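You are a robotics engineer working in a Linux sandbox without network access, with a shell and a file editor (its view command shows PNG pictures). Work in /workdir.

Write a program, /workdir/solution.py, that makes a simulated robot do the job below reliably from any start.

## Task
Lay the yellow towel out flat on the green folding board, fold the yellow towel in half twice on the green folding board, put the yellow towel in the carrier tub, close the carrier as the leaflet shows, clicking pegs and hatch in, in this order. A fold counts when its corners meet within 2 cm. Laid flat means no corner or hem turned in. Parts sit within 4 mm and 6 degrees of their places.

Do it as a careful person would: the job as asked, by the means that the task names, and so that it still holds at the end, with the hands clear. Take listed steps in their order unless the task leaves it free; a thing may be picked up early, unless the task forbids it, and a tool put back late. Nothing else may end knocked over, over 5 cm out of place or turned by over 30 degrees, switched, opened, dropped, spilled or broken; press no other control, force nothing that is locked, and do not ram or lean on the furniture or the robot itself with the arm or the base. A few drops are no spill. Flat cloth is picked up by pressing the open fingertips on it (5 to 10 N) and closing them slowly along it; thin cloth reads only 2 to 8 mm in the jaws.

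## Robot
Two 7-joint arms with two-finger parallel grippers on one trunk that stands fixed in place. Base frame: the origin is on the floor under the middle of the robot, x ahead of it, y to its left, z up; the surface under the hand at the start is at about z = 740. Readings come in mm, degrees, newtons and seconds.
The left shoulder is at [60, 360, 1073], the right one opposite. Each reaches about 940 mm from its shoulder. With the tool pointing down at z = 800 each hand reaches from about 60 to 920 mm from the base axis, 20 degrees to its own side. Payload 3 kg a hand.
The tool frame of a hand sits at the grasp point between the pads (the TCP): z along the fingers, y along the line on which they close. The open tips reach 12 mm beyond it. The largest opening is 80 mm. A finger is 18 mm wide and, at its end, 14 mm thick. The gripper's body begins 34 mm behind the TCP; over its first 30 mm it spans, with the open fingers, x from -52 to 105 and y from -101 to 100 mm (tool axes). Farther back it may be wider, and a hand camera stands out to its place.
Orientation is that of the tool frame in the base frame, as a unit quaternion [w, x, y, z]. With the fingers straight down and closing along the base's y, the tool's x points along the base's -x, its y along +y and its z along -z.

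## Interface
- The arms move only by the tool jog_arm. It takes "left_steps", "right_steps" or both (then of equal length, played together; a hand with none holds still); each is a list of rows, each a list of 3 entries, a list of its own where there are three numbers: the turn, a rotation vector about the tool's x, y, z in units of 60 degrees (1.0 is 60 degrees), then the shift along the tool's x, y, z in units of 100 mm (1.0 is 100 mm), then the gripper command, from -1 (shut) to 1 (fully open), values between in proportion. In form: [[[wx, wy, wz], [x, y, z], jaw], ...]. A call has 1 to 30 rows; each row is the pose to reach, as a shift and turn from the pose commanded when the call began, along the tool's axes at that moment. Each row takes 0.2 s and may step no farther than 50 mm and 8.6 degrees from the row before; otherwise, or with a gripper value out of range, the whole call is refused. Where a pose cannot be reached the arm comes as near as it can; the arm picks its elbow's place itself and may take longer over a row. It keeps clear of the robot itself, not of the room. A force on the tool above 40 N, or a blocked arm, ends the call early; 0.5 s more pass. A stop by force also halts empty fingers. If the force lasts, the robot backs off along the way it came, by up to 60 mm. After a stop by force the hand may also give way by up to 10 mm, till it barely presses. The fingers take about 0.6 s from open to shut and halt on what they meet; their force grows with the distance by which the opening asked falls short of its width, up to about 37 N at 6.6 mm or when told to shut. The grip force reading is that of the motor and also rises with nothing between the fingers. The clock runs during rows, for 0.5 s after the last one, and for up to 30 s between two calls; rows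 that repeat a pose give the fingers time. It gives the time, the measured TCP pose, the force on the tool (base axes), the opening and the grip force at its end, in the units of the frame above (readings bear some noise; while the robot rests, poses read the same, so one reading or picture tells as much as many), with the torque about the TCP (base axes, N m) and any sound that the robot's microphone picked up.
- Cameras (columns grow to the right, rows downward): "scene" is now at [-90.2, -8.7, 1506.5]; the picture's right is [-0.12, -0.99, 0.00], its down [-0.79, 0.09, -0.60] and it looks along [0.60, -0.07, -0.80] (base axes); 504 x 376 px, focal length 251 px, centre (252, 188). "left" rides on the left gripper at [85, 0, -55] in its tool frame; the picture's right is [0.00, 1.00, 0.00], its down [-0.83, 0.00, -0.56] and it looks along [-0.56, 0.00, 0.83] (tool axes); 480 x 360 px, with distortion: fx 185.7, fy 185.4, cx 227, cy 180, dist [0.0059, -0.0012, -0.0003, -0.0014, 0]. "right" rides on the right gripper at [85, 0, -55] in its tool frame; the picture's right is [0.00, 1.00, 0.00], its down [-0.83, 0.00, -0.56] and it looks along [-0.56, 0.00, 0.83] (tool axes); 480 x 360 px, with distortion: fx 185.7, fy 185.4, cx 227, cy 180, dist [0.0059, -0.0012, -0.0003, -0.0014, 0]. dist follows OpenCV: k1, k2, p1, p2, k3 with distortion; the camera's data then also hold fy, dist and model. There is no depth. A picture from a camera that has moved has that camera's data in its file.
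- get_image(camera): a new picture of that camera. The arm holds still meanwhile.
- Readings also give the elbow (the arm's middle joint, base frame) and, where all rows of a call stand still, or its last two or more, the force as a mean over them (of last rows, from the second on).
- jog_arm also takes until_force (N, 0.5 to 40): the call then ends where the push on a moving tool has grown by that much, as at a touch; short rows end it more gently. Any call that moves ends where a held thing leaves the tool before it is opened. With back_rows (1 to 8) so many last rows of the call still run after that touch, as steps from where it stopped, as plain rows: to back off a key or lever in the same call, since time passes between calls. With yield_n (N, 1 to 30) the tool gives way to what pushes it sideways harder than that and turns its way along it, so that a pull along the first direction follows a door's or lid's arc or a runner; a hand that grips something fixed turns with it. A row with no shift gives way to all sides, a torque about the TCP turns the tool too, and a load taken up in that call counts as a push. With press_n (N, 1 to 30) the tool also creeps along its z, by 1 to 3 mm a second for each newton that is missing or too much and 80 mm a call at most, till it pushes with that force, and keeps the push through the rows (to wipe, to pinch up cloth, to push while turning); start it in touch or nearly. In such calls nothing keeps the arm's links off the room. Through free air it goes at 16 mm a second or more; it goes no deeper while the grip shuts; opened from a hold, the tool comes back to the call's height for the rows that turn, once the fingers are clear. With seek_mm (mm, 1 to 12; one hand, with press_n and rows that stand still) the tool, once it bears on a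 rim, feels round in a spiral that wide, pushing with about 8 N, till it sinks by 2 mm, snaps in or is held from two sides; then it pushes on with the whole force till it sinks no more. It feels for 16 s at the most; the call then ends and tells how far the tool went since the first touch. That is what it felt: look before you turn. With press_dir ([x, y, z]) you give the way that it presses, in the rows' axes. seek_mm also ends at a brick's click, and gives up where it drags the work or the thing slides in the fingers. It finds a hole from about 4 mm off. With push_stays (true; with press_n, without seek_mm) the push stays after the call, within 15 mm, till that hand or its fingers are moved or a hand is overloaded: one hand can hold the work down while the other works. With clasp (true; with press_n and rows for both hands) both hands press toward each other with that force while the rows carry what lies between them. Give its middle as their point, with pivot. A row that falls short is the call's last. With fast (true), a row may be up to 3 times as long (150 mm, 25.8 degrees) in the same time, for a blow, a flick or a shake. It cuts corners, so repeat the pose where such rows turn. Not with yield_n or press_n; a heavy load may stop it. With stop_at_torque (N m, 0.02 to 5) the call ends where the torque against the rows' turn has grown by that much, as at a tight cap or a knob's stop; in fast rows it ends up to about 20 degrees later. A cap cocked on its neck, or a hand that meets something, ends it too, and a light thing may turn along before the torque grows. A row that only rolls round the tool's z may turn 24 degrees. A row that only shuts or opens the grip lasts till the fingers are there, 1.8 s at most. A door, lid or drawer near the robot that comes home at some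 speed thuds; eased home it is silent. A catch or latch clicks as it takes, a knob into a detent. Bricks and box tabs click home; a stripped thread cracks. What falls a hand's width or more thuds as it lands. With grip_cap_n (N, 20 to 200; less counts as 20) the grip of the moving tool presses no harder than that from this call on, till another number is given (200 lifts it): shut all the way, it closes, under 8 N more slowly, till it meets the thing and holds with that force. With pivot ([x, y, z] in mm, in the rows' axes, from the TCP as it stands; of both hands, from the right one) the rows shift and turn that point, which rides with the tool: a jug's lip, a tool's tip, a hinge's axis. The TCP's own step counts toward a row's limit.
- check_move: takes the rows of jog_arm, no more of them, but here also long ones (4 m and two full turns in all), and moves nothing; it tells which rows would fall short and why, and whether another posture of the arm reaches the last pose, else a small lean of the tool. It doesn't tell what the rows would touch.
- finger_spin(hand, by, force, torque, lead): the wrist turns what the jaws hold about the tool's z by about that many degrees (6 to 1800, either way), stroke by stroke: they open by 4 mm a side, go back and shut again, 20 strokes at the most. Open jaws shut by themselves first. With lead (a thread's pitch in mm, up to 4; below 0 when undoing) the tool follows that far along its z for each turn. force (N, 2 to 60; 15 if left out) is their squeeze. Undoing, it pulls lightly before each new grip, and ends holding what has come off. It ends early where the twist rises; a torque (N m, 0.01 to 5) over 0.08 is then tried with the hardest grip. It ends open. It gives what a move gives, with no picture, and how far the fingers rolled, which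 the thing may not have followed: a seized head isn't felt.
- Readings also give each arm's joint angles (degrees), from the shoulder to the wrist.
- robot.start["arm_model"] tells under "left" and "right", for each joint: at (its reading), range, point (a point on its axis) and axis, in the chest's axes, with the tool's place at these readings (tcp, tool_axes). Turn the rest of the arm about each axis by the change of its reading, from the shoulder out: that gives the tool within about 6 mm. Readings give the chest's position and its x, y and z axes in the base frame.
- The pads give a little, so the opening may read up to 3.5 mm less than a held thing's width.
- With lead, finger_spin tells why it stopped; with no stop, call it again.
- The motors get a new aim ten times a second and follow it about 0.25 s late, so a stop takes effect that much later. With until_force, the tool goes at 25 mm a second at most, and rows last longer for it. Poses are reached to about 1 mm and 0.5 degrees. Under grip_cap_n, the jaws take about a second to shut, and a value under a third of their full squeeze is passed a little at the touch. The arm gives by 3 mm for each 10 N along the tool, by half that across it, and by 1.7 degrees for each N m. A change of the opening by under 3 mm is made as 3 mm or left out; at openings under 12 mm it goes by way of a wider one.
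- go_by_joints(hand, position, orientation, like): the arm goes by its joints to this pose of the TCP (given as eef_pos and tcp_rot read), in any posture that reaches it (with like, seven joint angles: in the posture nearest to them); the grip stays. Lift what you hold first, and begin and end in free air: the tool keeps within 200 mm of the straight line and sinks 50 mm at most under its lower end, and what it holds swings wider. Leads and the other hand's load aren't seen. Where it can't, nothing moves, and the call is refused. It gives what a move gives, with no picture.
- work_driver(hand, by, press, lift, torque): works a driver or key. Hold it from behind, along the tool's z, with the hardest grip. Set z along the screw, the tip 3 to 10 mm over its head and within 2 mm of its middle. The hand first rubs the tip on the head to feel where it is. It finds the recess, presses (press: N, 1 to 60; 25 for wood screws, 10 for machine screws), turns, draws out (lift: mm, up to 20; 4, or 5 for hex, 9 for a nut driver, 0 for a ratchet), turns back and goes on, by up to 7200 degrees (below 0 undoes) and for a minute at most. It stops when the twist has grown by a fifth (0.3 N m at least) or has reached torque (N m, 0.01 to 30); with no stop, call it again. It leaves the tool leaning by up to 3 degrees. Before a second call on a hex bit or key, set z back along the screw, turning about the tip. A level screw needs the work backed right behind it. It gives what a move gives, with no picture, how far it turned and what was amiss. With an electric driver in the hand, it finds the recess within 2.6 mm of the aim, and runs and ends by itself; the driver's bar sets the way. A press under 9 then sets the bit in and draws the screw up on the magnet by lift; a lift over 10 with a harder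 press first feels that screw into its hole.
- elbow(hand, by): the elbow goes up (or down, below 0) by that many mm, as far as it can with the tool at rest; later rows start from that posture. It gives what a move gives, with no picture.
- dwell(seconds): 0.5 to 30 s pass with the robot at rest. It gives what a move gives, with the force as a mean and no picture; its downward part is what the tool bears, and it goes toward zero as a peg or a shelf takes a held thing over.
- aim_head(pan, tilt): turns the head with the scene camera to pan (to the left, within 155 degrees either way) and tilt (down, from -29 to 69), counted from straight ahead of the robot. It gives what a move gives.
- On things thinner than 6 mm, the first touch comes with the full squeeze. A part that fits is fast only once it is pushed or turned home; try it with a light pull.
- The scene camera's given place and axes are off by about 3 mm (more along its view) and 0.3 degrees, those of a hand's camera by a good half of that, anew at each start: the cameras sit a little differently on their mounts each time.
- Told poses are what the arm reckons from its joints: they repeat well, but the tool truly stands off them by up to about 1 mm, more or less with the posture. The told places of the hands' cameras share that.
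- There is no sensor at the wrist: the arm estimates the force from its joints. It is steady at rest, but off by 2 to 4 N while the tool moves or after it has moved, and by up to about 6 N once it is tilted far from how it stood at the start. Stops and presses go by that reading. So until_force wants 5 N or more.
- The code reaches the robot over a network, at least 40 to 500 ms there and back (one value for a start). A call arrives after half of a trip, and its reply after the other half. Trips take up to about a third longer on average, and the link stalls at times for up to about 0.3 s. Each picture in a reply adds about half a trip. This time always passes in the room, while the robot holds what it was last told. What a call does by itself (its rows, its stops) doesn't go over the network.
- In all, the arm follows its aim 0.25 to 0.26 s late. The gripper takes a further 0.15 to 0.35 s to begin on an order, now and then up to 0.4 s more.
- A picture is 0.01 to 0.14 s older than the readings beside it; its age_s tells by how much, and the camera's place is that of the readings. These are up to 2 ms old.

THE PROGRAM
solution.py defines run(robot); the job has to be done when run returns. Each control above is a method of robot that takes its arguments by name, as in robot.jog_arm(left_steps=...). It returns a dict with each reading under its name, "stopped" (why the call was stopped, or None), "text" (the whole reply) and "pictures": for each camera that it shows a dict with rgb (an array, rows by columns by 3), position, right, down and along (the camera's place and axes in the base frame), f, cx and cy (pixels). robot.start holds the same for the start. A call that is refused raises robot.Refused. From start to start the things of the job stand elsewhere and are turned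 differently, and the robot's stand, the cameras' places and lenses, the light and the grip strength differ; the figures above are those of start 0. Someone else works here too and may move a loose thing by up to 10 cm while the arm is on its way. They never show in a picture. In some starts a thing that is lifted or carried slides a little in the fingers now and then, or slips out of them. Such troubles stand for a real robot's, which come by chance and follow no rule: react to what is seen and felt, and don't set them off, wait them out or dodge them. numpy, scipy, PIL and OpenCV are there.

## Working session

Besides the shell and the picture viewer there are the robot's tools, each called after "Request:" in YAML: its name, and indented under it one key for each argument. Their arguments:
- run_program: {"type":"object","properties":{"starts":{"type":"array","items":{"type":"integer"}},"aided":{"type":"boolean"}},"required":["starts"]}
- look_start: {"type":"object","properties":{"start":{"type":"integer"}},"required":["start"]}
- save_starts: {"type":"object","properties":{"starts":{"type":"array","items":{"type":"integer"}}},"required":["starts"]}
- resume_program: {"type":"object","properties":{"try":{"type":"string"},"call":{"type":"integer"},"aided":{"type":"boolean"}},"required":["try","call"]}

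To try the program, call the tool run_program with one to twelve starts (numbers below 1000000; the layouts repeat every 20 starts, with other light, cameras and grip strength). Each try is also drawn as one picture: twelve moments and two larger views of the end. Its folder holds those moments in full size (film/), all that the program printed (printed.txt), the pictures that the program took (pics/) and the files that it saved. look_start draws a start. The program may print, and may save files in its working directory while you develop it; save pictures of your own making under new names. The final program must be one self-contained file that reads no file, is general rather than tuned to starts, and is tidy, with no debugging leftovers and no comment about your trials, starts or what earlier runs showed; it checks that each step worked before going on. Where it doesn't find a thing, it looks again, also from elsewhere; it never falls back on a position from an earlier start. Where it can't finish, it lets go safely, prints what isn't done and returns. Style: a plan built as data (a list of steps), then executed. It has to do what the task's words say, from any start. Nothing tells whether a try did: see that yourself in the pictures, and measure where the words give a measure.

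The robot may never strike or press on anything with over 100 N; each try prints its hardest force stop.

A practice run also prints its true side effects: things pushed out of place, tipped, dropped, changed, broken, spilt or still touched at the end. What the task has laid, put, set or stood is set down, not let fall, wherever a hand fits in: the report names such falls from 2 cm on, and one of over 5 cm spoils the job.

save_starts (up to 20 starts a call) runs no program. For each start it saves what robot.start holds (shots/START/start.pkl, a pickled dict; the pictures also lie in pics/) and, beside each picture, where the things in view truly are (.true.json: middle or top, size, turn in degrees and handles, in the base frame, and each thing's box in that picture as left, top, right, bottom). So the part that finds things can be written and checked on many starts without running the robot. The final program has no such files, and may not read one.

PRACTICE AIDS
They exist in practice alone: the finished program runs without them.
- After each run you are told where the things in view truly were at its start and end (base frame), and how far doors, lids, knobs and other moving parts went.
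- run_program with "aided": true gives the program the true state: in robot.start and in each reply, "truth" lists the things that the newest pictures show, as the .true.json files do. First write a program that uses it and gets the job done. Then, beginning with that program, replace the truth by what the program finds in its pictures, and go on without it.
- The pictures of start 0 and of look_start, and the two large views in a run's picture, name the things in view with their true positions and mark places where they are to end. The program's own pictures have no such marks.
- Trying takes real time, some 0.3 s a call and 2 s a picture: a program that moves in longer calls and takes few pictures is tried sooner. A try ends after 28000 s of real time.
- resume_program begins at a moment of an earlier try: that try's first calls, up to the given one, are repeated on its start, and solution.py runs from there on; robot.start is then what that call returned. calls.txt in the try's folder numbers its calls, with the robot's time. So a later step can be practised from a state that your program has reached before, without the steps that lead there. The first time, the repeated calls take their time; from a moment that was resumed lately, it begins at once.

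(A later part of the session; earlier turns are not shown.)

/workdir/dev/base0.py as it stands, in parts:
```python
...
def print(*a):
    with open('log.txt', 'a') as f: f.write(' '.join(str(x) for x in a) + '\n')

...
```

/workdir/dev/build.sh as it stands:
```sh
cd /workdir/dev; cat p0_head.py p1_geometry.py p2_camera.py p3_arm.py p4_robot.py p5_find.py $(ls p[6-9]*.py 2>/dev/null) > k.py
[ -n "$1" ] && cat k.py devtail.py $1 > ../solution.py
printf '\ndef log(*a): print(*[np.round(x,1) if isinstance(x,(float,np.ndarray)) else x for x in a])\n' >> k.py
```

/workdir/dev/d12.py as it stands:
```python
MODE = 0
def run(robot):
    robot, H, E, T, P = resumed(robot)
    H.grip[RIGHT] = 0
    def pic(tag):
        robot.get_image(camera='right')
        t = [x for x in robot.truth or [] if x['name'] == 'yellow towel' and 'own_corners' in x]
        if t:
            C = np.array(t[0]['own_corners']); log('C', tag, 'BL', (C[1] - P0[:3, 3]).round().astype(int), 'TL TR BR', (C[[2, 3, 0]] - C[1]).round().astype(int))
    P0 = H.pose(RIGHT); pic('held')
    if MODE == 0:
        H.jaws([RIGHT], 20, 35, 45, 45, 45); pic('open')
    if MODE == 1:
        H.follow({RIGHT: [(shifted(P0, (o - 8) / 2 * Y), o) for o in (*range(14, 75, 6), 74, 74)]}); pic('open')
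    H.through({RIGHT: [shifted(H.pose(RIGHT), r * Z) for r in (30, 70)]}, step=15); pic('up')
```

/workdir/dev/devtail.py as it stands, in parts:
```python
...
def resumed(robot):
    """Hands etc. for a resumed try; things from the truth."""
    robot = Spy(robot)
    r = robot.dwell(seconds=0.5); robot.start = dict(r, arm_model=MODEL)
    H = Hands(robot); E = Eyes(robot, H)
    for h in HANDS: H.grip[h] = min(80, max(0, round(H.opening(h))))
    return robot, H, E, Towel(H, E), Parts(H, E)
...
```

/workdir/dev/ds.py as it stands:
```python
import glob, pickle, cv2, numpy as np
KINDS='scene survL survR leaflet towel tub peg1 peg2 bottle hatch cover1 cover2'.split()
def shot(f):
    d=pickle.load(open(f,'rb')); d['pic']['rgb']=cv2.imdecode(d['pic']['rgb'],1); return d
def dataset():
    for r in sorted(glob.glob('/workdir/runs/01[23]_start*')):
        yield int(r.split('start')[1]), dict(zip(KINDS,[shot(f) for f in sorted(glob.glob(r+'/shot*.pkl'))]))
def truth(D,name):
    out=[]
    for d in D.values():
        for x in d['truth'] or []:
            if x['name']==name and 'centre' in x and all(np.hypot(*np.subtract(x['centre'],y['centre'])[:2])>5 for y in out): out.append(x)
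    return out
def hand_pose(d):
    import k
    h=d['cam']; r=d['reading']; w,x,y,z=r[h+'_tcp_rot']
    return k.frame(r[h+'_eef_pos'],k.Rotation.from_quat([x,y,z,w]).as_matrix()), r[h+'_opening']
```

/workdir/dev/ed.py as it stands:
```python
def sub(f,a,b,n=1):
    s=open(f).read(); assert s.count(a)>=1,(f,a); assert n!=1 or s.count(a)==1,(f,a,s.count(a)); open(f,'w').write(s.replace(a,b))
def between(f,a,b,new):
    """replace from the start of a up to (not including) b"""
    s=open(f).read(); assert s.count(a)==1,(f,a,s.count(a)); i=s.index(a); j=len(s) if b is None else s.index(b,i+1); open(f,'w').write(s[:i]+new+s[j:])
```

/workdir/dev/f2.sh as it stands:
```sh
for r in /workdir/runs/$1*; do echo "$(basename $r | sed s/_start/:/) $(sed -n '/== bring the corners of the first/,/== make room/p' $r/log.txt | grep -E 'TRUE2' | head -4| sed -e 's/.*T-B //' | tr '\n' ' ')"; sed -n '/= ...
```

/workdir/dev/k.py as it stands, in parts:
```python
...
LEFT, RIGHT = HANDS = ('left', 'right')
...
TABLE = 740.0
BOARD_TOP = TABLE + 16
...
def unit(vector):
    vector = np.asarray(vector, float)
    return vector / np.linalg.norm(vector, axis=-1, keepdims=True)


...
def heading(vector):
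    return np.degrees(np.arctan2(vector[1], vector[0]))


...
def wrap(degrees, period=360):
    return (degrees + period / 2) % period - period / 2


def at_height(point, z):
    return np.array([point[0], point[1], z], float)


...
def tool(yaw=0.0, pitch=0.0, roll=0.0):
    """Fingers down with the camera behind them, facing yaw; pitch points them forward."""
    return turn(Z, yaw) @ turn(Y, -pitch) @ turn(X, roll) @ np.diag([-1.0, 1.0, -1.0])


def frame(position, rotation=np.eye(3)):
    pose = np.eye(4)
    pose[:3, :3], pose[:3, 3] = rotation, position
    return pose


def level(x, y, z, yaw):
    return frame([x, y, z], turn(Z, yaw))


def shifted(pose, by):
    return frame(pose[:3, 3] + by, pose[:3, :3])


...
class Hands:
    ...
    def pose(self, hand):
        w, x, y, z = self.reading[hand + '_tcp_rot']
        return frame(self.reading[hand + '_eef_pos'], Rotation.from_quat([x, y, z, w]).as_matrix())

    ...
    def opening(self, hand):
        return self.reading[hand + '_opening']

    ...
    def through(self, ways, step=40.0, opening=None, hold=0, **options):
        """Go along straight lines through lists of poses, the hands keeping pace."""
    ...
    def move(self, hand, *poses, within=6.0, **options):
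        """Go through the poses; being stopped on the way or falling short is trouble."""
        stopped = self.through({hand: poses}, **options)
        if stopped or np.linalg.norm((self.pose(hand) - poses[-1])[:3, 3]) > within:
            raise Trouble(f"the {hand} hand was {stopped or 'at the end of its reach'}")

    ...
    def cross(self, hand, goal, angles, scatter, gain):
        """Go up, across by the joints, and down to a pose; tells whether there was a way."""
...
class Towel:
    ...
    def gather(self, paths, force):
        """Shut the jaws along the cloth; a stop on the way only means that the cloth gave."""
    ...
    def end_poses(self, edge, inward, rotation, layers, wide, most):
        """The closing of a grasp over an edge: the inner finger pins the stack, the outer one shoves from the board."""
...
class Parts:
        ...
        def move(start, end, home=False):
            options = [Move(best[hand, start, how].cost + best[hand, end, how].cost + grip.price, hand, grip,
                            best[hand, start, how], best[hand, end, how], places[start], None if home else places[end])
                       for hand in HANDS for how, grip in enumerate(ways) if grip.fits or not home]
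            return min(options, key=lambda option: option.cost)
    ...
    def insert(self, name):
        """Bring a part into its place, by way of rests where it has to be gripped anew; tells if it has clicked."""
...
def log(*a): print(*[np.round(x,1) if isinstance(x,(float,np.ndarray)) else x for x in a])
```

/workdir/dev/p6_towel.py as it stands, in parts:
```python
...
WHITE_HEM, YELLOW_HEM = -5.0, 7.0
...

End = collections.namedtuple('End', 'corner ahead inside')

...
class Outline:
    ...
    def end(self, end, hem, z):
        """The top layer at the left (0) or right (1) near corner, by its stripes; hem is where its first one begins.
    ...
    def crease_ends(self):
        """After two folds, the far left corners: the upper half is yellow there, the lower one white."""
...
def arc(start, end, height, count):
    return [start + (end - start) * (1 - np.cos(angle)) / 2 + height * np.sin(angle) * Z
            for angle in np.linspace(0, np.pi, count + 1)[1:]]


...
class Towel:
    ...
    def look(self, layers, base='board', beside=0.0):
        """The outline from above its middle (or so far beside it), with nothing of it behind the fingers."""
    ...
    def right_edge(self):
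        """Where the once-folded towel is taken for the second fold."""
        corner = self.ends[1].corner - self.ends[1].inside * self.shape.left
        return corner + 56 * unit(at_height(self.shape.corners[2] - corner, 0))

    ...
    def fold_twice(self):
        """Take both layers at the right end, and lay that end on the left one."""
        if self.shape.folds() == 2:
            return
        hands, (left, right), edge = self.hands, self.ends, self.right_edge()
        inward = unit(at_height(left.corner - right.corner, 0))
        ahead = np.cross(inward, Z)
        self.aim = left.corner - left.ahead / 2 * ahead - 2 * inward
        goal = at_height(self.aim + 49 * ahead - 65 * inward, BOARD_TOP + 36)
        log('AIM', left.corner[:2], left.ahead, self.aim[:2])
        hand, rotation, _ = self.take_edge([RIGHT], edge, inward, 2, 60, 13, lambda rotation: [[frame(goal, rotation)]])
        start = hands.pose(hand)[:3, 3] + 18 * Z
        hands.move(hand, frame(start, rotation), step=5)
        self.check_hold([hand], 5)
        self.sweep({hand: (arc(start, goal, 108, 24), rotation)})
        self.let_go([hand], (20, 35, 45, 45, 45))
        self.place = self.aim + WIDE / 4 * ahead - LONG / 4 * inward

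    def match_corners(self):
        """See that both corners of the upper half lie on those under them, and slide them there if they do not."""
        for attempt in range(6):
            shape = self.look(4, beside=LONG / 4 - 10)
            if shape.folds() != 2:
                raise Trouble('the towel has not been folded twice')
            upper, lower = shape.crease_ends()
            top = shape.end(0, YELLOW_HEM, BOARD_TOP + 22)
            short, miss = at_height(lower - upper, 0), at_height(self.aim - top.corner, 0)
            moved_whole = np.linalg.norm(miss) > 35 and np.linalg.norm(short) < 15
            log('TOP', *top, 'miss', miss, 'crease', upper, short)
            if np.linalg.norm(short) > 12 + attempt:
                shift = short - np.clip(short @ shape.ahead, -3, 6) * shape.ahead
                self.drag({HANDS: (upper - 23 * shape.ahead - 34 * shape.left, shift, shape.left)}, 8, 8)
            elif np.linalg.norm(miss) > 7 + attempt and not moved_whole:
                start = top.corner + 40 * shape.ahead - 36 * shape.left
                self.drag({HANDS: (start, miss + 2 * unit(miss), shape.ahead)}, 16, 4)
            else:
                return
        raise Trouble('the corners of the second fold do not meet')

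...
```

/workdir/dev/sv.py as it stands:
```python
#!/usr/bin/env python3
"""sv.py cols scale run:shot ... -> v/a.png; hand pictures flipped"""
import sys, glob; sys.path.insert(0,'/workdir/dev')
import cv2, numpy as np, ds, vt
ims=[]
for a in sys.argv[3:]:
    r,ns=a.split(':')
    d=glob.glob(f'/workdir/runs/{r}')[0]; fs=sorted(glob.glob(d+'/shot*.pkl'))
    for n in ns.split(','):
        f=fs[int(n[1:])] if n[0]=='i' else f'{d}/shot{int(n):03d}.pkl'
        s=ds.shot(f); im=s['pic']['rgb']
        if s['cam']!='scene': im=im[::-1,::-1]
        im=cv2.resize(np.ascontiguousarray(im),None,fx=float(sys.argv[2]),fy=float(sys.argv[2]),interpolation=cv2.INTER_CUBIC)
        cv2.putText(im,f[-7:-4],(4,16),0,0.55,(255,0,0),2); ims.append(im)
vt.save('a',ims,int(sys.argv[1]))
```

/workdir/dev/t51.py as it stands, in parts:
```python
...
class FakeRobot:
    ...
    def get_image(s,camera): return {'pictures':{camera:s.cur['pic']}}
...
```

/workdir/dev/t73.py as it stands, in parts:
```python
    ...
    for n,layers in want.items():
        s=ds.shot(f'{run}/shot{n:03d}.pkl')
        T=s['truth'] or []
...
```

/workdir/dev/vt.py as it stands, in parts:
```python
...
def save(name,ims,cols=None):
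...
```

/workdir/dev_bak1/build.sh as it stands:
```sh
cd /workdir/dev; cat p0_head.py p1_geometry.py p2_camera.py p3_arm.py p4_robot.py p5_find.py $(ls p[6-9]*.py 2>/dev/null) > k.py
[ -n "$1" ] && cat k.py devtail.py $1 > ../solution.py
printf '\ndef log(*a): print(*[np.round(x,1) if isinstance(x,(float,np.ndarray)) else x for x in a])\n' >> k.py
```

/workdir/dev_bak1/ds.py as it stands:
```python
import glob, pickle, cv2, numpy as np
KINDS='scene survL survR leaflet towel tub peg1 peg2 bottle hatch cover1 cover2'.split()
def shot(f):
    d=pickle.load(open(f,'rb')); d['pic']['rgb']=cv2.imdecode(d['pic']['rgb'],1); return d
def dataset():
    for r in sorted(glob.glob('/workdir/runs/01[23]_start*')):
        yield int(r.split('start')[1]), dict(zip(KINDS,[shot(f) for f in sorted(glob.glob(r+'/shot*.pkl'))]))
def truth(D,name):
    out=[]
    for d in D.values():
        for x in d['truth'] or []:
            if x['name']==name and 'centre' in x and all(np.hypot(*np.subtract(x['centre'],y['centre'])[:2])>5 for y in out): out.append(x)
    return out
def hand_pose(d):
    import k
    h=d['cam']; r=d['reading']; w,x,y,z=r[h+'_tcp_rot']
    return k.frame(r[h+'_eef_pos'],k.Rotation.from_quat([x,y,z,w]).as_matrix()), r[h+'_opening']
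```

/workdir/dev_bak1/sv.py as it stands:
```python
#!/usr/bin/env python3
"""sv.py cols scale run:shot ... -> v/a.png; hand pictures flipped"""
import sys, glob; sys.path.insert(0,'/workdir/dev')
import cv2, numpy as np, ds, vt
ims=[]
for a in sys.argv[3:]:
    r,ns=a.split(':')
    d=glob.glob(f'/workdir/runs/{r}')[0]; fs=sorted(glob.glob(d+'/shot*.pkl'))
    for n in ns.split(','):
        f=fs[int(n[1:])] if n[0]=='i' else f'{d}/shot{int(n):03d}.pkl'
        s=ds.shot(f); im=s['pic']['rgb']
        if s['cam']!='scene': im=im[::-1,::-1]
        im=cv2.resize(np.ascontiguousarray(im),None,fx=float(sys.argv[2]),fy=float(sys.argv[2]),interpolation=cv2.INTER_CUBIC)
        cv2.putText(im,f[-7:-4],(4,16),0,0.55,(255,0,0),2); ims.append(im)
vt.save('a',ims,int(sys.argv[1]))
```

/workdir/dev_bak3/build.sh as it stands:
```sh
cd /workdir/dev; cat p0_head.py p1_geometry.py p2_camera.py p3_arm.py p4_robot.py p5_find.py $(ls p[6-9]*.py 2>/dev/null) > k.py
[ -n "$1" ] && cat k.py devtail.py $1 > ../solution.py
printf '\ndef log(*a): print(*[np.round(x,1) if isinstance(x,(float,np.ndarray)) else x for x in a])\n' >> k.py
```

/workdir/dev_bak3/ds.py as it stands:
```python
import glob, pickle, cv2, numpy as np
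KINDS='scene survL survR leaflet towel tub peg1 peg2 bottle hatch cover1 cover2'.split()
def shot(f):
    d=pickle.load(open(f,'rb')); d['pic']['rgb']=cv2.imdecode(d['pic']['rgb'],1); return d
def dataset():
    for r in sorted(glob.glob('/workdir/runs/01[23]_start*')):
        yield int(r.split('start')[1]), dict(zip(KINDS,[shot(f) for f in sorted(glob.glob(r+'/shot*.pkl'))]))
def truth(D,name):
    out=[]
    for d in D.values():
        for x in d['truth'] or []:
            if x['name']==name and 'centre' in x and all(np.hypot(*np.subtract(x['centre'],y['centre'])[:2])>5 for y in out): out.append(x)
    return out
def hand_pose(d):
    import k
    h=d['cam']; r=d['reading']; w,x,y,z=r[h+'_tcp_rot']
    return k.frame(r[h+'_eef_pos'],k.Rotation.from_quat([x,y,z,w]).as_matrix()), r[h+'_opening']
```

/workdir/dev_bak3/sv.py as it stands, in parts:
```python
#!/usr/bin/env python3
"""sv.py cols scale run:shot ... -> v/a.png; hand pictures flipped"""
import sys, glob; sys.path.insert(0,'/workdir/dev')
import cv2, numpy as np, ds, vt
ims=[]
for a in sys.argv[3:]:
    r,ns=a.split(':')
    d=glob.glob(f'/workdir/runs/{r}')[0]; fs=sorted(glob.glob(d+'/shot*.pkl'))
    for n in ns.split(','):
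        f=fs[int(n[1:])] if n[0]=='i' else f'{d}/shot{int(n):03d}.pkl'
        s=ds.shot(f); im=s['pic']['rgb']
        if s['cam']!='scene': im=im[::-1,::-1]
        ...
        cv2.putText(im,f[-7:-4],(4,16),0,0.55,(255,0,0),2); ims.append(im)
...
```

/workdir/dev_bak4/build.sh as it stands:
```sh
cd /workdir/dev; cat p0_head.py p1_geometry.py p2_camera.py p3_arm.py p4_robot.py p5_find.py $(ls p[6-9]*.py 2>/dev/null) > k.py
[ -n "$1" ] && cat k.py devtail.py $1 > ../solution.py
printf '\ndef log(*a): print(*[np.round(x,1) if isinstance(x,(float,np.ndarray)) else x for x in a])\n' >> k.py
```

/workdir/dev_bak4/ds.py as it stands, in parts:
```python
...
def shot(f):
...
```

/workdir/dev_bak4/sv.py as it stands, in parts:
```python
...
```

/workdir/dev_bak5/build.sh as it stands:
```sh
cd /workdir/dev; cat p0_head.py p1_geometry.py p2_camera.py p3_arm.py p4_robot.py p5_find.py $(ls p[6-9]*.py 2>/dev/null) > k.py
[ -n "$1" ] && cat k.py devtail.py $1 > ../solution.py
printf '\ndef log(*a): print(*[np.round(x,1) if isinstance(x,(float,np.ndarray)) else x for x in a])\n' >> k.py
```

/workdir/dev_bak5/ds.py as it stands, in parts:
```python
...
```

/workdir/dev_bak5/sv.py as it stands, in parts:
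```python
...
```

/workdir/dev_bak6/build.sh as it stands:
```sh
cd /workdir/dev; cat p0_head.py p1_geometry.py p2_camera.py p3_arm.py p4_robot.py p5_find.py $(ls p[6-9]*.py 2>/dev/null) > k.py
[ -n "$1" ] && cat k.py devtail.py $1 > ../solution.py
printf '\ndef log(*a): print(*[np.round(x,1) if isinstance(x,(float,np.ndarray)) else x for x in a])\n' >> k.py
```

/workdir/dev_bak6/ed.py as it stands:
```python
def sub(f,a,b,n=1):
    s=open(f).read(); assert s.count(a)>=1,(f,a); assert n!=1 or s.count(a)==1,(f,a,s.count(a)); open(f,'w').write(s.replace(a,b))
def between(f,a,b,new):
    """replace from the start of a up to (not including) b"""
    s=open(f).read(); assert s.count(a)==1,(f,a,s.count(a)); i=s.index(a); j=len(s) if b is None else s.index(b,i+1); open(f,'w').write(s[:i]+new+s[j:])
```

```bash
cd /workdir/dev; sed -i 's/^MODE = 0/MODE = 1/' d12.py; sh build.sh d12.py
```

```text
(no output)
```

Request:
resume_program:
  try: "052_start97"
  call: 140
  aided: true

```text
start 97: the program ran to its end; ended at 331 s after 6 calls; force stops 0; side effects: none; picture: runs/055_start97/film.png
truly, at the start (base frame, mm): yellow towel middle [432.0, -8.0, 764.0], its own corners [[563.0, -146.0, 759.0], [558.0, 159.0, 759.0], [392.0, 25.0, 764.0], [305.0, -138.0, 759.0]], 77% lying open; green folding board top [419.0, 1.0, 756.0], turned 91.0 degrees; carrier tub top [448.0, 328.0, 744.0], turned -90.0 degrees; carrier cover middle [430.0, -334.0, 795.0], turned -91.0 degrees; drinking bottle middle [728.0, -260.0, 757.0], turned 53.0 degrees; cover peg middle [619.0, -55.0, 750.0], turned 20.0 degrees; cover peg middle [628.0, 2.0, 750.0], turned -57.0 degrees; feeding hatch middle [635.0, -250.0, 776.0], turned 90.0 degrees; bottle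 block middle [635.0, -217.0, 757.0], turned -90.0 degrees; peg block middle [635.0, 213.0, 751.0], turned -90.0 degrees; carrier tub middle [448.0, 328.0, 771.0], turned -90.0 degrees; leaflet middle [818.0, 33.0, 873.0], turned -88.0 degrees
truly, at the end (base frame, mm): yellow towel middle [472.0, 112.0, 768.0], its own corners [[413.0, 189.0, 778.0], [417.0, 197.0, 759.0], [415.0, 198.0, 766.0], [425.0, 213.0, 772.0]], 28% lying open; green folding board top [419.0, 1.0, 756.0], turned 91.0 degrees; carrier tub top [448.0, 328.0, 744.0], turned -90.0 degrees; carrier cover middle [397.0, -379.0, 795.0], turned -91.0 degrees; drinking bottle middle [728.0, -260.0, 757.0], turned 53.0 degrees; cover peg middle [628.0, 2.0, 750.0], turned -57.0 degrees; feeding hatch middle [635.0, -250.0, 776.0], turned 90.0 degrees; carrier tub middle [448.0, 328.0, 771.0], turned -90.0 degrees; green folding board middle [419.0, 1.0, 748.0], turned -89.0 degrees; leaflet middle [818.0, 33.0, 873.0], turned -88.0 degrees; bottle block middle [635.0, -217.0, 757.0], turned -90.0 degrees
```

```bash
cd /workdir; grep "^C" runs/05[345]*/log.txt; python3 dev/sv.py 3 1 053_start97:i0,i1,i2 054_start106:i0,i1,i2 055_start97:i0,i1,i2
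```

```text
runs/053_start97/log.txt:C held BL [-54,60,-33] TL TR BR [[-2,1,11],[1,-63,59],[12,-89,24]]
runs/053_start97/log.txt:C open BL [-54,60,-33] TL TR BR [[-2,1,11],[7,-13,55],[-2,-44,57]]
runs/053_start97/log.txt:C up BL [-54,60,-33] TL TR BR [[-2,1,9],[13,16,15],[-5,-9,18]]
runs/054_start106/log.txt:C held BL [-48,63,-34] TL TR BR [[-5,2,8],[4,-37,58],[-2,-82,28]]
runs/054_start106/log.txt:C open BL [-48,63,-34] TL TR BR [[-5,2,8],[1,-15,44],[-5,-35,52]]
runs/054_start106/log.txt:C up BL [-48,63,-34] TL TR BR [[-5,2,7],[2,-1,13],[-3,-10,18]]
runs/055_start97/log.txt:C held BL [-54,60,-33] TL TR BR [[-2,1,11],[1,-63,59],[12,-89,24]]
runs/055_start97/log.txt:C open BL [-54,60,-33] TL TR BR [[-2,1,7],[8,16,13],[-4,-8,19]]
runs/055_start97/log.txt:C up BL [-54,60,-33] TL TR BR [[-2,1,7],[8,16,13],[-4,-8,19]]
```

View /workdir/v/a.png

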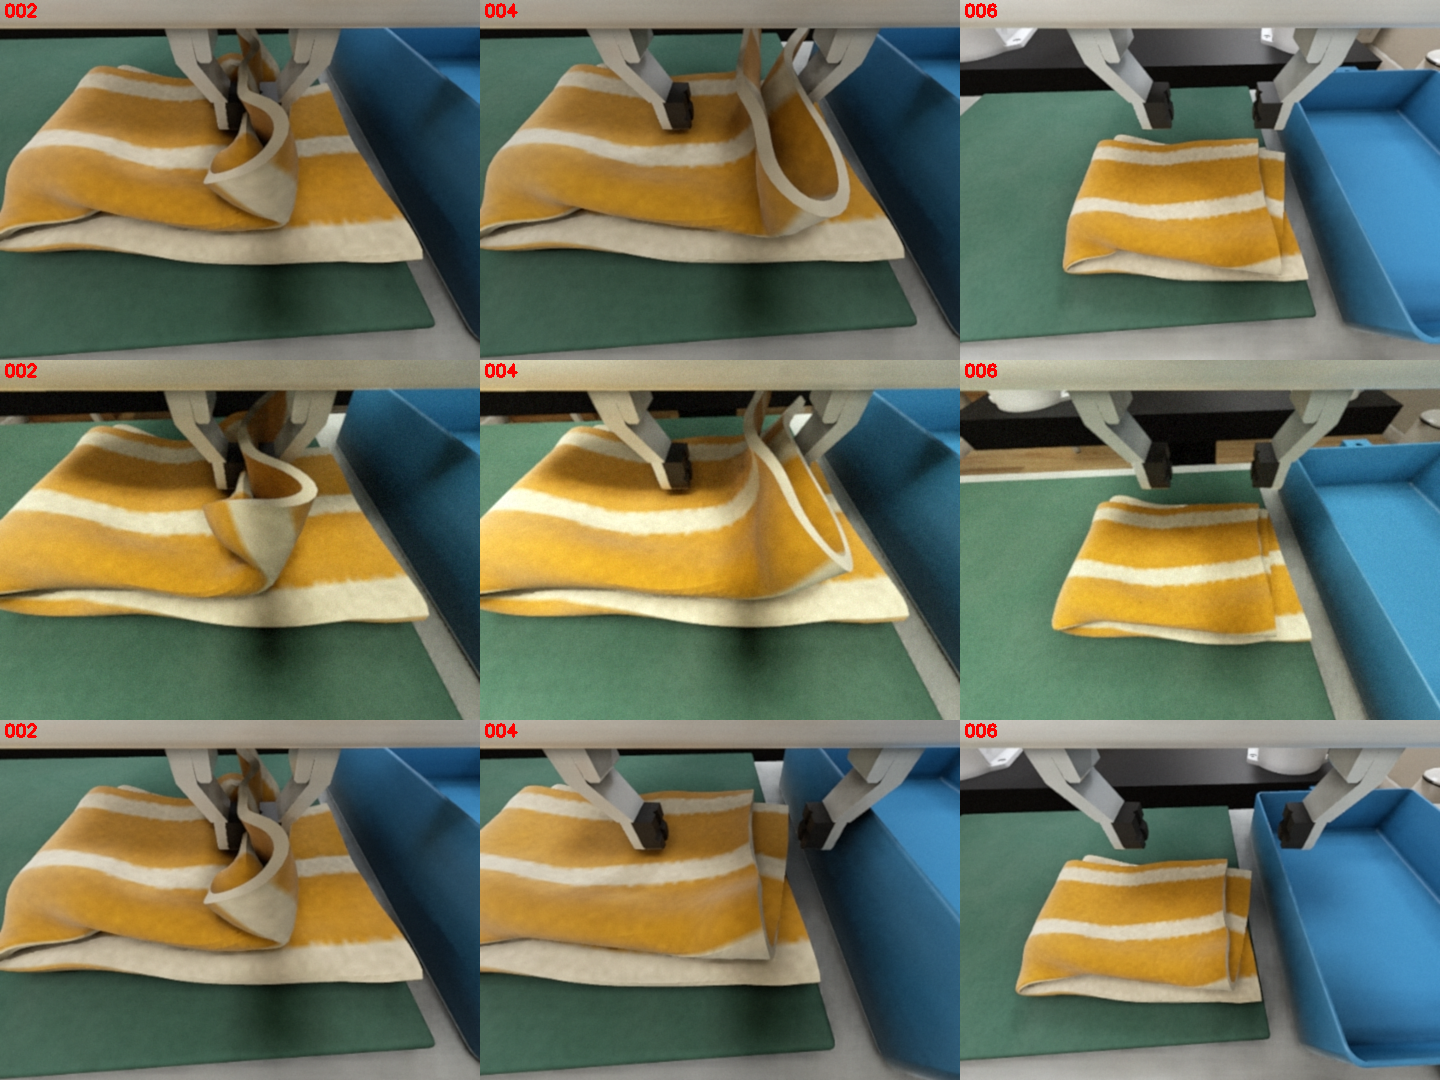

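```bash
cd /workdir/dev; cat > d12.py <<'E'
def run(robot):
    robot, H, E, T, P = resumed(robot)
    H.grip[RIGHT] = 60
    def pic(tag):
        robot.get_image(camera='right')
        t = [x for x in robot.truth or [] if x['name'] == 'yellow towel' and 'own_corners' in x]
        if t:
            C = np.array(t[0]['own_corners']); log('C', tag, 'BL TL TR BR', (C[[1, 2, 3, 0]] - P0[:3, 3]).round().astype(int), H.pose(RIGHT)[:3, 3] - P0[:3, 3], H.opening(RIGHT))
    P0 = H.pose(RIGHT); pic('pressed')
    rotation = tool(heading(P0[:, 0]) + 180, 0)
    rotation = min((tool(y, l) for y in np.arange(-180, 180, 0.5) for l in (0, -8, 8)), key=lambda r: np.abs(r - P0[:3, :3]).sum())
    inward = unit(at_height(rotation[:, 1], 0)); inward *= np.sign(inward[1])
    rows = T.end_poses(np.zeros(3), inward, rotation, 2, 60, 13)
    sunk = (P0 - rows[0][0])[:3, 3]
    rows = [(shifted(pose, sunk), opening) for pose, opening in rows[1:]]
    for a, b in ((0, 4), (4, 8), (8, 12), (12, 30)):
        T.gather({RIGHT: rows[a:b]}, 7); pic(b)
    H.move(RIGHT, frame(H.pose(RIGHT)[:3, 3] + 18 * Z, rotation), step=5); pic('up')
E
sh build.sh d12.py
```

```text
(no output)
```

Request:
resume_program:
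  try: "052_start97"
  call: 137
  aided: true

```text
start 97: the program ran to its end; ended at 323 s after 12 calls; force stops 0; side effects: carrier towel is still touched; picture: runs/056_start97/film.png
truly, at the start (base frame, mm): yellow towel middle [432.0, -8.0, 764.0], its own corners [[563.0, -146.0, 759.0], [558.0, 159.0, 759.0], [392.0, 25.0, 764.0], [305.0, -138.0, 759.0]], 77% lying open; green folding board top [419.0, 1.0, 756.0], turned 91.0 degrees; carrier tub top [448.0, 328.0, 744.0], turned -90.0 degrees; carrier cover middle [430.0, -334.0, 795.0], turned -91.0 degrees; drinking bottle middle [728.0, -260.0, 757.0], turned 53.0 degrees; cover peg middle [619.0, -55.0, 750.0], turned 20.0 degrees; cover peg middle [628.0, 2.0, 750.0], turned -57.0 degrees; feeding hatch middle [635.0, -250.0, 776.0], turned 90.0 degrees; bottle block middle [635.0, -217.0, 757.0], turned -90.0 degrees; peg block middle [635.0, 213.0, 751.0], turned -90.0 degrees; carrier tub middle [448.0, 328.0, 771.0], turned -90.0 degrees; leaflet middle [818.0, 33.0, 873.0], turned -88.0 degrees
truly, at the end (base frame, mm): yellow towel middle [470.0, 25.0, 765.0], its own corners [[428.0, -147.0, 782.0], [418.0, 199.0, 759.0], [417.0, 200.0, 770.0], [416.0, -132.0, 807.0]], 47% lying open; green folding board top [419.0, 1.0, 756.0], turned 91.0 degrees; carrier tub top [448.0, 328.0, 744.0], turned -90.0 degrees; carrier cover middle [397.0, -379.0, 795.0], turned -91.0 degrees; drinking bottle middle [728.0, -260.0, 757.0], turned 53.0 degrees; cover peg middle [619.0, -55.0, 750.0], turned 20.0 degrees; cover peg middle [628.0, 2.0, 750.0], turned -57.0 degrees; feeding hatch middle [635.0, -250.0, 776.0], turned 90.0 degrees; green folding board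 middle [419.0, 1.0, 748.0], turned -89.0 degrees; bottle block middle [635.0, -217.0, 757.0], turned -90.0 degrees; peg block middle [635.0, 213.0, 751.0], turned -90.0 degrees; leaflet middle [818.0, 33.0, 873.0], turned -88.0 degrees; carrier tub middle [448.0, 328.0, 771.0], turned -90.0 degrees
truly, parts that move: door lever turns from 0 (shut) to 40 (open) degrees: -0 at the start, -0 to -0 on the way, -0 at the end
```

Request:
resume_program:
  try: "052_start106"
  call: 126
  aided: true

```text
start 106: the program ran to its end; ended at 299 s after 12 calls; force stops 0; side effects: carrier towel is still touched; picture: runs/057_start106/film.png
truly, at the start (base frame, mm): yellow towel middle [537.0, -95.0, 764.0], its own corners [[665.0, -235.0, 759.0], [666.0, 70.0, 759.0], [498.0, -61.0, 764.0], [408.0, -223.0, 759.0]], 76% lying open; green folding board top [538.0, -102.0, 756.0], turned 90.0 degrees; carrier tub top [548.0, 228.0, 744.0], turned -90.0 degrees; carrier cover middle [553.0, -538.0, 795.0], turned -176.0 degrees; drinking bottle middle [743.0, 16.0, 757.0], turned 135.0 degrees; cover peg middle [774.0, 192.0, 750.0], turned 43.0 degrees; cover peg middle [741.0, -111.0, 750.0], turned -50.0 degrees; feeding hatch middle [751.0, -357.0, 776.0], turned 93.0 degrees; carrier tub middle [548.0, 228.0, 771.0], turned -90.0 degrees; peg block middle [735.0, 113.0, 751.0], turned -90.0 degrees; green folding board middle [538.0, -102.0, 748.0], turned -90.0 degrees; bottle block middle [750.0, -324.0, 757.0], turned -87.0 degrees
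truly, at the end (base frame, mm): yellow towel middle [531.0, -78.0, 765.0], its own corners [[480.0, -246.0, 790.0], [486.0, 97.0, 759.0], [480.0, 98.0, 767.0], [470.0, -228.0, 810.0]], 49% lying open; green folding board top [538.0, -102.0, 756.0], turned 90.0 degrees; carrier tub top [548.0, 228.0, 744.0], turned -90.0 degrees; carrier cover middle [553.0, -538.0, 795.0], turned -176.0 degrees; drinking bottle middle [743.0, 16.0, 757.0], turned 135.0 degrees; cover peg middle [774.0, 192.0, 750.0], turned 43.0 degrees; cover peg middle [741.0, -111.0, 750.0], turned -50.0 degrees; feeding hatch middle [751.0, -357.0, 776.0], turned 93.0 degrees; green folding board middle [538.0, -102.0, 748.0], turned -90.0 degrees; bottle block middle [750.0, -324.0, 757.0], turned -87.0 degrees; peg block middle [735.0, 113.0, 751.0], turned -90.0 degrees; leaflet middle [921.0, -74.0, 873.0], turned -87.0 degrees; carrier tub middle [548.0, 228.0, 771.0], turned -90.0 degrees
```

```bash
cd /workdir; grep -h "^C" runs/05[67]*/log.txt; python3 - <<'E'
import sys,glob; sys.path.insert(0,'/workdir/dev')
import ds,vt,cv2,numpy as np
ims=[]
for r in ('056_start97','057_start106'):
    for f in sorted(glob.glob(f'/workdir/runs/{r}/shot*.pkl')):
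        ims.append(np.ascontiguousarray(ds.shot(f)['pic']['rgb'][::-1,::-1][20:300,120:380]))
vt.save('a',ims,6)
E
```

```text
C pressed BL TL TR BR [[-45,335,-13],[-41,343,-2],[-56,-10,-6],[-56,-22,-11]] [0.,0.,0.] 59.7
C 4 BL TL TR BR [[-45,335,-13],[-41,343,-2],[-57,-11,-7],[-55,-22,-12]] [0.6,5.1,0.2] 44.1
C 8 BL TL TR BR [[-45,335,-13],[-41,343,-2],[-55,-9,1],[-50,-20,-13]] [0.2,13.5,0.2] 30.8
C 12 BL TL TR BR [[-45,335,-13],[-41,344,-2],[-47,-3,13],[-39,-15,-7]] [1.,18.9,0.3] 16.9
C 30 BL TL TR BR [[-45,336,-13],[-41,344,-2],[-46,-2,13],[-33,-12,-11]] [2.3,19.4,1.1] 8.0
C up BL TL TR BR [[-48,333,-13],[-49,334,-2],[-50,2,35],[-38,-13,10]] [1.,19.7,17.3] 6.8
C pressed BL TL TR BR [[-32,335,-14],[-30,345,-6],[-54,-8,-7],[-55,-18,-12]] [0.,0.,0.] 59.8
C 4 BL TL TR BR [[-32,335,-14],[-31,345,-6],[-52,-9,-7],[-54,-19,-12]] [1.1,8.6,0.2] 46.1
C 8 BL TL TR BR [[-32,335,-14],[-31,345,-6],[-53,-8,-2],[-52,-19,-14]] [0.2,10.,0.2] 31.3
C 12 BL TL TR BR [[-32,336,-14],[-31,345,-6],[-45,-1,13],[-37,-14,-10]] [2.,20.3,0.7] 18.4
C 30 BL TL TR BR [[-32,336,-14],[-31,345,-6],[-45,0,15],[-32,-11,-1]] [1.9,19.4,0.4] 9.0
C up BL TL TR BR [[-33,334,-14],[-39,335,-6],[-49,9,37],[-39,-9,17]] [1.5,18.7,16.4] 7.6
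```

View /workdir/v/a.png

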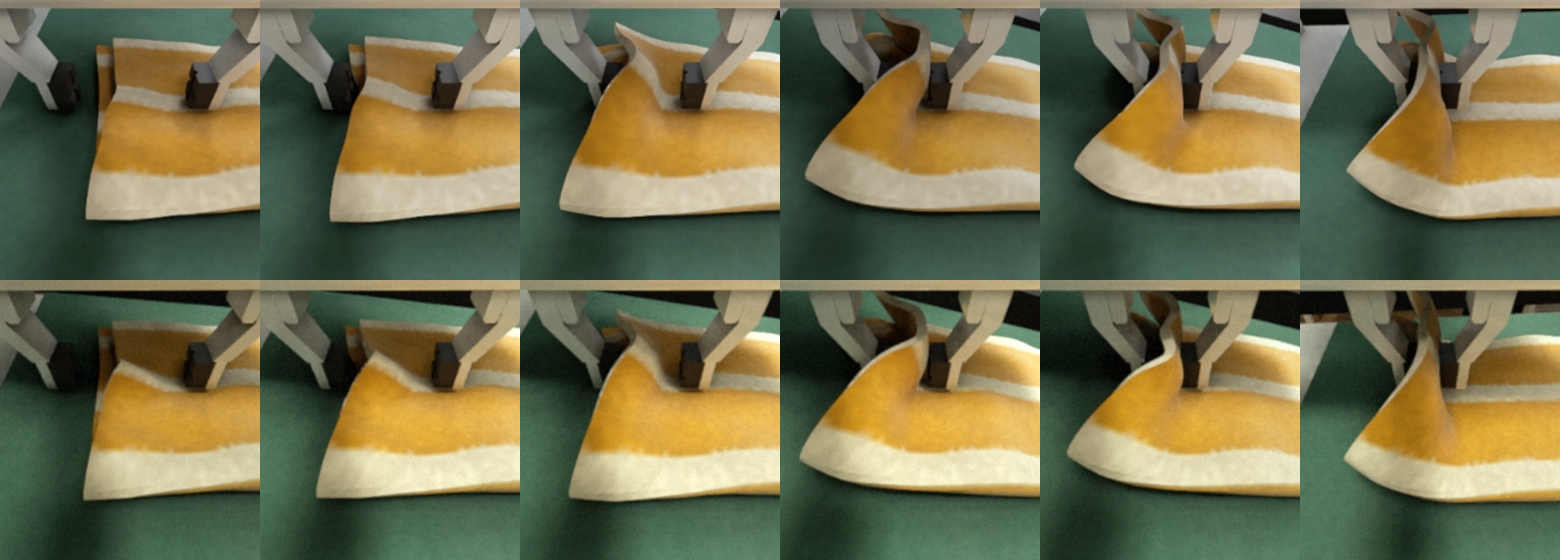

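```bash
cd /workdir/dev; cat > t77.py <<'E'
import sys, glob, re; sys.path.insert(0,'/workdir/dev')
import ds, numpy as np
rows=[]
for run in sorted(glob.glob('/workdir/runs/0[45]*_start*')):
    if not any(k in run for k in sys.argv[1:]): continue
    L=open(run+'/log.txt').read().split('\n')
    i=[k for k,l in enumerate(L) if l.startswith('== fold the towel in half again')]
    if not i: continue
    pics=lambda ls:[int(re.match(r'#(\d+)',l).group(1)) for l in ls if re.match(r'#\d+ picture [lr]',l)]
    j=[k for k,l in enumerate(L) if l.startswith('== bring the corners of the second')]
    m=[k for k,l in enumerate(L) if l.startswith('== make room')]
    if not j: continue
    tw=lambda n:[x for x in ds.shot(f'{run}/shot{n:03d}.pkl')['truth'] if x['name']=='yellow towel'][0]
    a,b=tw(pics(L[:m[0]])[-1]),tw(pics(L[j[0]:])[0])
    jog=[l for l in L[i[0]:j[0]] if l.startswith('#')]; pos=lambda l:np.array(eval(re.search(r'\[.*?\]',l).group(0)))
    k=[n for n,l in enumerate(jog) if 'press_n' in l][-1]; g,up,h=pos(jog[k]),pos(jog[k+1]),pos(jog[k+2]); op=re.search(r'op (\S+)',jog[k+1]).group(1)
    A,B=np.array(a['own_corners']),np.array(b['own_corners']); O=np.array(b['corners'])
    left=A[1]-A[0]; left[2]=0; left/=np.linalg.norm(left); R=np.array([np.cross(left,[0,0,1]),left]); f=lambda v:(R@v).round().astype(int).tolist()
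    O=O[np.argsort(O@left)[:2]]; O=O[np.argsort(O[:,0])]
    rows.append((f(B[3]-B[0])[1],f"{run[14:].replace('_start',':')} TR-BR {f(B[3]-B[0])} TL {f(B[2]-B[1])} BR {f(B[0]-B[1])} loop {f(O[0]-B[1])} {f(O[1]-B[1])} hand {f(h-B[1])} grasp-BR {f(g-A[0])} T-B {f(A[3]-A[0])} z {A[3,2]:.0f} dBL {f(B[1]-A[1])} op {op} top {b['top_z']:.0f} yaw {np.degrees(np.arctan2(-left[0],left[1])):.0f}"))
for _,r in sorted(rows): print(r)
E
python3 t77.py 045 049 052
```

```text
045:101 TR-BR [-3, 7] TL [-2, 7] BR [5, -15] loop [-19, -171] [115, -181] hand [52, -65] grasp-BR [48, 40] T-B [-7, 13] z 765 dBL [-2, -3] op 6.7 top 796 yaw 0
045:82 TR-BR [-1, 7] TL [-8, 4] BR [1, -6] loop [-17, -170] [108, -170] hand [49, -55] grasp-BR [50, 42] T-B [-5, 14] z 764 dBL [-1, 1] op 7.0 top 793 yaw -1
045:88 TR-BR [-8, 7] TL [-9, 1] BR [2, -3] loop [-21, -171] [114, -171] hand [49, -58] grasp-BR [49, 41] T-B [-8, 13] z 765 dBL [-2, -2] op 6.3 top 793 yaw 3
049:100 TR-BR [4, 8] TL [-1, 0] BR [-1, -10] loop [-10, -173] [114, -170] hand [54, -58] grasp-BR [55, 37] T-B [2, 10] z 765 dBL [-1, -1] op 7.1 top 791 yaw -1
049:108 TR-BR [-1, 8] TL [-5, 2] BR [-1, -3] loop [-17, -169] [115, -170] hand [53, -57] grasp-BR [52, 40] T-B [-2, 11] z 765 dBL [-2, -2] op 7.2 top 791 yaw 0
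049:113 TR-BR [0, 8] TL [-8, 1] BR [-2, -2] loop [-20, -169] [115, -170] hand [50, -55] grasp-BR [51, 41] T-B [-3, 13] z 766 dBL [-1, 1] op 7.6 top 793 yaw -1
052:103 TR-BR [2, 8] TL [-5, 4] BR [-4, -8] loop [-15, -171] [115, -169] hand [49, -58] grasp-BR [55, 43] T-B [1, 13] z 765 dBL [-1, -2] op 7.2 top 791 yaw -1
052:107 TR-BR [4, 8] TL [-5, 5] BR [-6, -9] loop [-17, -171] [113, -169] hand [50, -59] grasp-BR [57, 42] T-B [2, 10] z 766 dBL [0, 1] op 7.5 top 792 yaw -2
052:111 TR-BR [5, 8] TL [-2, 5] BR [-10, -18] loop [-16, -171] [114, -169] hand [50, -64] grasp-BR [58, 42] T-B [5, 10] z 766 dBL [-1, 1] op 7.6 top 790 yaw -3
045:106 TR-BR [2, 9] TL [-8, 1] BR [-2, -3] loop [-16, -169] [118, -169] hand [52, -57] grasp-BR [55, 41] T-B [0, 10] z 766 dBL [-2, -2] op 7.6 top 794 yaw -4
049:115 TR-BR [6, 9] TL [0, 1] BR [3, -14] loop [-12, -174] [120, -171] hand [57, -62] grasp-BR [56, 40] T-B [2, 12] z 766 dBL [-2, -2] op 7.4 top 795 yaw -2
049:122 TR-BR [1, 9] TL [-4, 1] BR [1, -9] loop [-15, -172] [114, -171] hand [53, -60] grasp-BR [52, 40] T-B [-3, 12] z 765 dBL [-3, -3] op 6.8 top 791 yaw 0
052:106 TR-BR [4, 9] TL [-5, 2] BR [-2, -10] loop [-14, -172] [115, -170] hand [52, -59] grasp-BR [55, 40] T-B [0, 10] z 766 dBL [-2, -3] op 7.2 top 792 yaw -4
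045:104 TR-BR [5, 10] TL [-12, 0] BR [-5, -6] loop [-15, -170] [109, -168] hand [50, -53] grasp-BR [54, 41] T-B [3, 11] z 766 dBL [-3, -4] op 7.4 top 793 yaw -1
049:116 TR-BR [5, 10] TL [1, 2] BR [4, -8] loop [-11, -171] [114, -171] hand [59, -57] grasp-BR [58, 42] T-B [4, 11] z 765 dBL [-3, -1] op 7.4 top 792 yaw -1
049:117 TR-BR [0, 10] TL [-4, 2] BR [0, -1] loop [-18, -165] [115, -170] hand [53, -55] grasp-BR [53, 41] T-B [-3, 12] z 765 dBL [-1, -3] op 7.2 top 792 yaw -0
049:118 TR-BR [5, 10] TL [-2, 2] BR [-4, -5] loop [-14, -170] [112, -168] hand [53, -52] grasp-BR [56, 43] T-B [0, 11] z 766 dBL [-2, -1] op 6.5 top 791 yaw -0
049:119 TR-BR [8, 10] TL [-8, 2] BR [-3, -5] loop [-15, -170] [110, -168] hand [53, -55] grasp-BR [55, 43] T-B [3, 11] z 766 dBL [-2, -2] op 7.1 top 793 yaw -2
052:101 TR-BR [1, 10] TL [-4, 1] BR [-1, -21] loop [-16, -174] [114, -176] hand [54, -68] grasp-BR [54, 42] T-B [-3, 14] z 765 dBL [-3, -5] op 7.3 top 793 yaw 1
052:122 TR-BR [-2, 10] TL [-2, 3] BR [-3, -3] loop [-15, -169] [118, -168] hand [52, -58] grasp-BR [53, 39] T-B [-4, 12] z 765 dBL [-2, -5] op 6.8 top 792 yaw -0
045:105 TR-BR [2, 11] TL [-5, 2] BR [4, -1] loop [-14, -165] [109, -168] hand [56, -50] grasp-BR [55, 44] T-B [-1, 12] z 766 dBL [-3, -4] op 7.0 top 790 yaw -1
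052:100 TR-BR [3, 11] TL [-7, 1] BR [-4, -13] loop [-16, -174] [112, -169] hand [49, -62] grasp-BR [53, 42] T-B [2, 11] z 765 dBL [-3, -3] op 6.9 top 790 yaw -2
052:105 TR-BR [-2, 11] TL [-3, 1] BR [9, -6] loop [-16, -170] [109, -172] hand [56, -54] grasp-BR [48, 43] T-B [-8, 15] z 763 dBL [-4, -5] op 6.2 top 793 yaw 0
052:115 TR-BR [6, 11] TL [-4, 1] BR [-1, -22] loop [-12, -176] [119, -174] hand [55, -67] grasp-BR [57, 41] T-B [4, 12] z 765 dBL [-2, -1] op 7.4 top 795 yaw -2
052:94 TR-BR [9, 11] TL [-5, 1] BR [-9, -6] loop [-11, -171] [117, -160] hand [53, -57] grasp-BR [57, 41] T-B [2, 10] z 766 dBL [-3, -4] op 6.6 top 795 yaw -3
045:103 TR-BR [2, 12] TL [-9, 0] BR [-2, -3] loop [-16, -168] [118, -170] hand [51, -51] grasp-BR [52, 43] T-B [-3, 12] z 765 dBL [-1, -4] op 6.8 top 795 yaw -2
045:92 TR-BR [3, 12] TL [-8, 0] BR [-4, -3] loop [-14, -166] [119, -169] hand [50, -52] grasp-BR [55, 41] T-B [1, 12] z 765 dBL [-2, -1] op 6.7 top 794 yaw -1
045:98 TR-BR [2, 12] TL [-10, 0] BR [-1, -3] loop [-16, -167] [117, -170] hand [50, -52] grasp-BR [50, 43] T-B [-5, 13] z 766 dBL [-1, -3] op 7.0 top 795 yaw 0
049:127 TR-BR [1, 12] TL [-6, 0] BR [5, -4] loop [-13, -167] [113, -169] hand [57, -51] grasp-BR [52, 42] T-B [-4, 13] z 766 dBL [-4, -6] op 6.5 top 793 yaw -1
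045:110 TR-BR [3, 13] TL [-8, -1] BR [-3, -8] loop [-14, -171] [112, -170] hand [49, -54] grasp-BR [51, 43] T-B [-1, 11] z 765 dBL [-2, -3] op 6.7 top 793 yaw -4
045:97 TR-BR [2, 13] TL [-9, 0] BR [-4, -4] loop [-15, -168] [119, -169] hand [52, -53] grasp-BR [55, 41] T-B [1, 11] z 765 dBL [-3, -5] op 6.8 top 793 yaw -2
045:94 TR-BR [6, 14] TL [-10, -1] BR [-9, -6] loop [-16, -169] [116, -170] hand [50, -55] grasp-BR [54, 43] T-B [0, 12] z 766 dBL [-2, -3] op 7.4 top 792 yaw -3
049:111 TR-BR [13, 21] TL [-5, 1] BR [0, -4] loop [-12, -163] [112, -169] hand [57, -55] grasp-BR [56, 40] T-B [0, 10] z 766 dBL [-2, -2] op 7.2 top 795 yaw -3
052:97 TR-BR [16, 26] TL [-2, 1] BR [-4, -9] loop [0, -176] [119, -163] hand [56, -58] grasp-BR [57, 42] T-B [0, 12] z 766 dBL [-4, -4] op 6.8 top 794 yaw -2
052:109 TR-BR [17, 28] TL [-4, 1] BR [-2, -8] loop [-13, -164] [109, -170] hand [55, -61] grasp-BR [56, 42] T-B [-2, 13] z 765 dBL [-3, -5] op 6.9 top 794 yaw 2
```

```bash
cd /workdir/dev; python3 - <<'E'
from ed import *
f='p6_towel.py'
sub(f,"return corner + 56 * unit(","return corner + V['grasp'] * unit(")
sub(f,"goal = at_height(self.aim + 49 * ahead - 65 * inward, BOARD_TOP + 36)","goal = at_height(self.aim + (V['grasp'] - V['near']) * ahead - V['back'] * inward, BOARD_TOP + 36)")
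sub(f,"start = hands.pose(hand)[:3, 3] + 18 * Z\n","start = hands.pose(hand)[:3, 3] + 18 * Z + V['slack'] * inward\n")
sub(f,"arc(start, goal, 108, 24)","arc(start, goal, V['arc'], 24)")
sub(f,"End = collections","V = dict(grasp=56, near=4, back=61, slack=0, arc=108)\nEnd = collections")
sub(f,"shift, shape.left)}, 8, 8)","shift, shape.left)}, 8, 5)")
E
cat > d12.py <<'E'
def run(robot):
    V.update(VAR)
    robot, H, E, T, P = resumed(robot)
    H.grip[RIGHT] = 60
    H.through({RIGHT: [shifted(H.pose(RIGHT), 60 * Z)]}, step=15)
    robot.get_image(camera='scene')
    for name, true in (('tub', 'carrier tub'), ('board', 'green folding board')):
        t = robot.true(true)
        if t: H.things[name] = level(*t[0]['centre'][:2], TABLE, wrap(t[0]['yaw'] + 90, 180))
    T.place = np.array([x for x in robot.truth if x['name'] == 'yellow towel'][0]['centre'])
    shape = T.look(2); T.ends = [shape.end(end, WHITE_HEM, BOARD_TOP + z) for end, z in enumerate((18, 9.5))]
    T.fold_twice()
    shape = T.look(4, beside=80); upper, lower = shape.crease_ends()
    log('RESULT', VAR, lower - upper)
E
cat > var.sh <<'E'
# var.sh dX.py 'dict(...)'
cd /workdir/dev; (echo "VAR = $2"; cat $1) > dv.py; sh build.sh dv.py
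E
sh var.sh d12.py 'dict(slack=14)'
```

```text
(no output)
```

Request:
resume_program:
  try: "052_start97"
  call: 137
  aided: true

```text
start 97: the program ran to its end; ended at 375 s after 29 calls; force stops 0; side effects: none; picture: runs/058_start97/film.png
truly, at the start (base frame, mm): yellow towel middle [432.0, -8.0, 764.0], its own corners [[563.0, -146.0, 759.0], [558.0, 159.0, 759.0], [392.0, 25.0, 764.0], [305.0, -138.0, 759.0]], 77% lying open; green folding board top [419.0, 1.0, 756.0], turned 91.0 degrees; carrier tub top [448.0, 328.0, 744.0], turned -90.0 degrees; carrier cover middle [430.0, -334.0, 795.0], turned -91.0 degrees; drinking bottle middle [728.0, -260.0, 757.0], turned 53.0 degrees; cover peg middle [619.0, -55.0, 750.0], turned 20.0 degrees; cover peg middle [628.0, 2.0, 750.0], turned -57.0 degrees; feeding hatch middle [635.0, -250.0, 776.0], turned 90.0 degrees; bottle block middle [635.0, -217.0, 757.0], turned -90.0 degrees; peg block middle [635.0, 213.0, 751.0], turned -90.0 degrees; carrier tub middle [448.0, 328.0, 771.0], turned -90.0 degrees; leaflet middle [818.0, 33.0, 873.0], turned -88.0 degrees
truly, at the end (base frame, mm): yellow towel middle [474.0, 114.0, 769.0], its own corners [[423.0, 196.0, 777.0], [421.0, 202.0, 759.0], [424.0, 210.0, 767.0], [426.0, 204.0, 772.0]], 27% lying open; green folding board top [419.0, 1.0, 756.0], turned 91.0 degrees; carrier tub top [448.0, 328.0, 744.0], turned -90.0 degrees; carrier cover middle [397.0, -379.0, 795.0], turned -91.0 degrees; drinking bottle middle [728.0, -260.0, 757.0], turned 53.0 degrees; cover peg middle [619.0, -55.0, 750.0], turned 20.0 degrees; cover peg middle [628.0, 2.0, 750.0], turned -57.0 degrees; feeding hatch middle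 [635.0, -250.0, 776.0], turned 90.0 degrees; peg block middle [635.0, 213.0, 751.0], turned -90.0 degrees; carrier tub middle [448.0, 328.0, 771.0], turned -90.0 degrees; green folding board middle [419.0, 1.0, 748.0], turned -89.0 degrees; leaflet middle [818.0, 33.0, 873.0], turned -88.0 degrees; bottle block middle [635.0, -217.0, 757.0], turned -90.0 degrees
truly, parts that move: door lever turns from 0 (shut) to 40 (open) degrees: -0 at the start, -0 to -0 on the way, -0 at the end
```

```bash
cd /workdir/dev; sh var.sh d12.py 'dict(slack=14, arc=85)'
```

```text
(no output)
```

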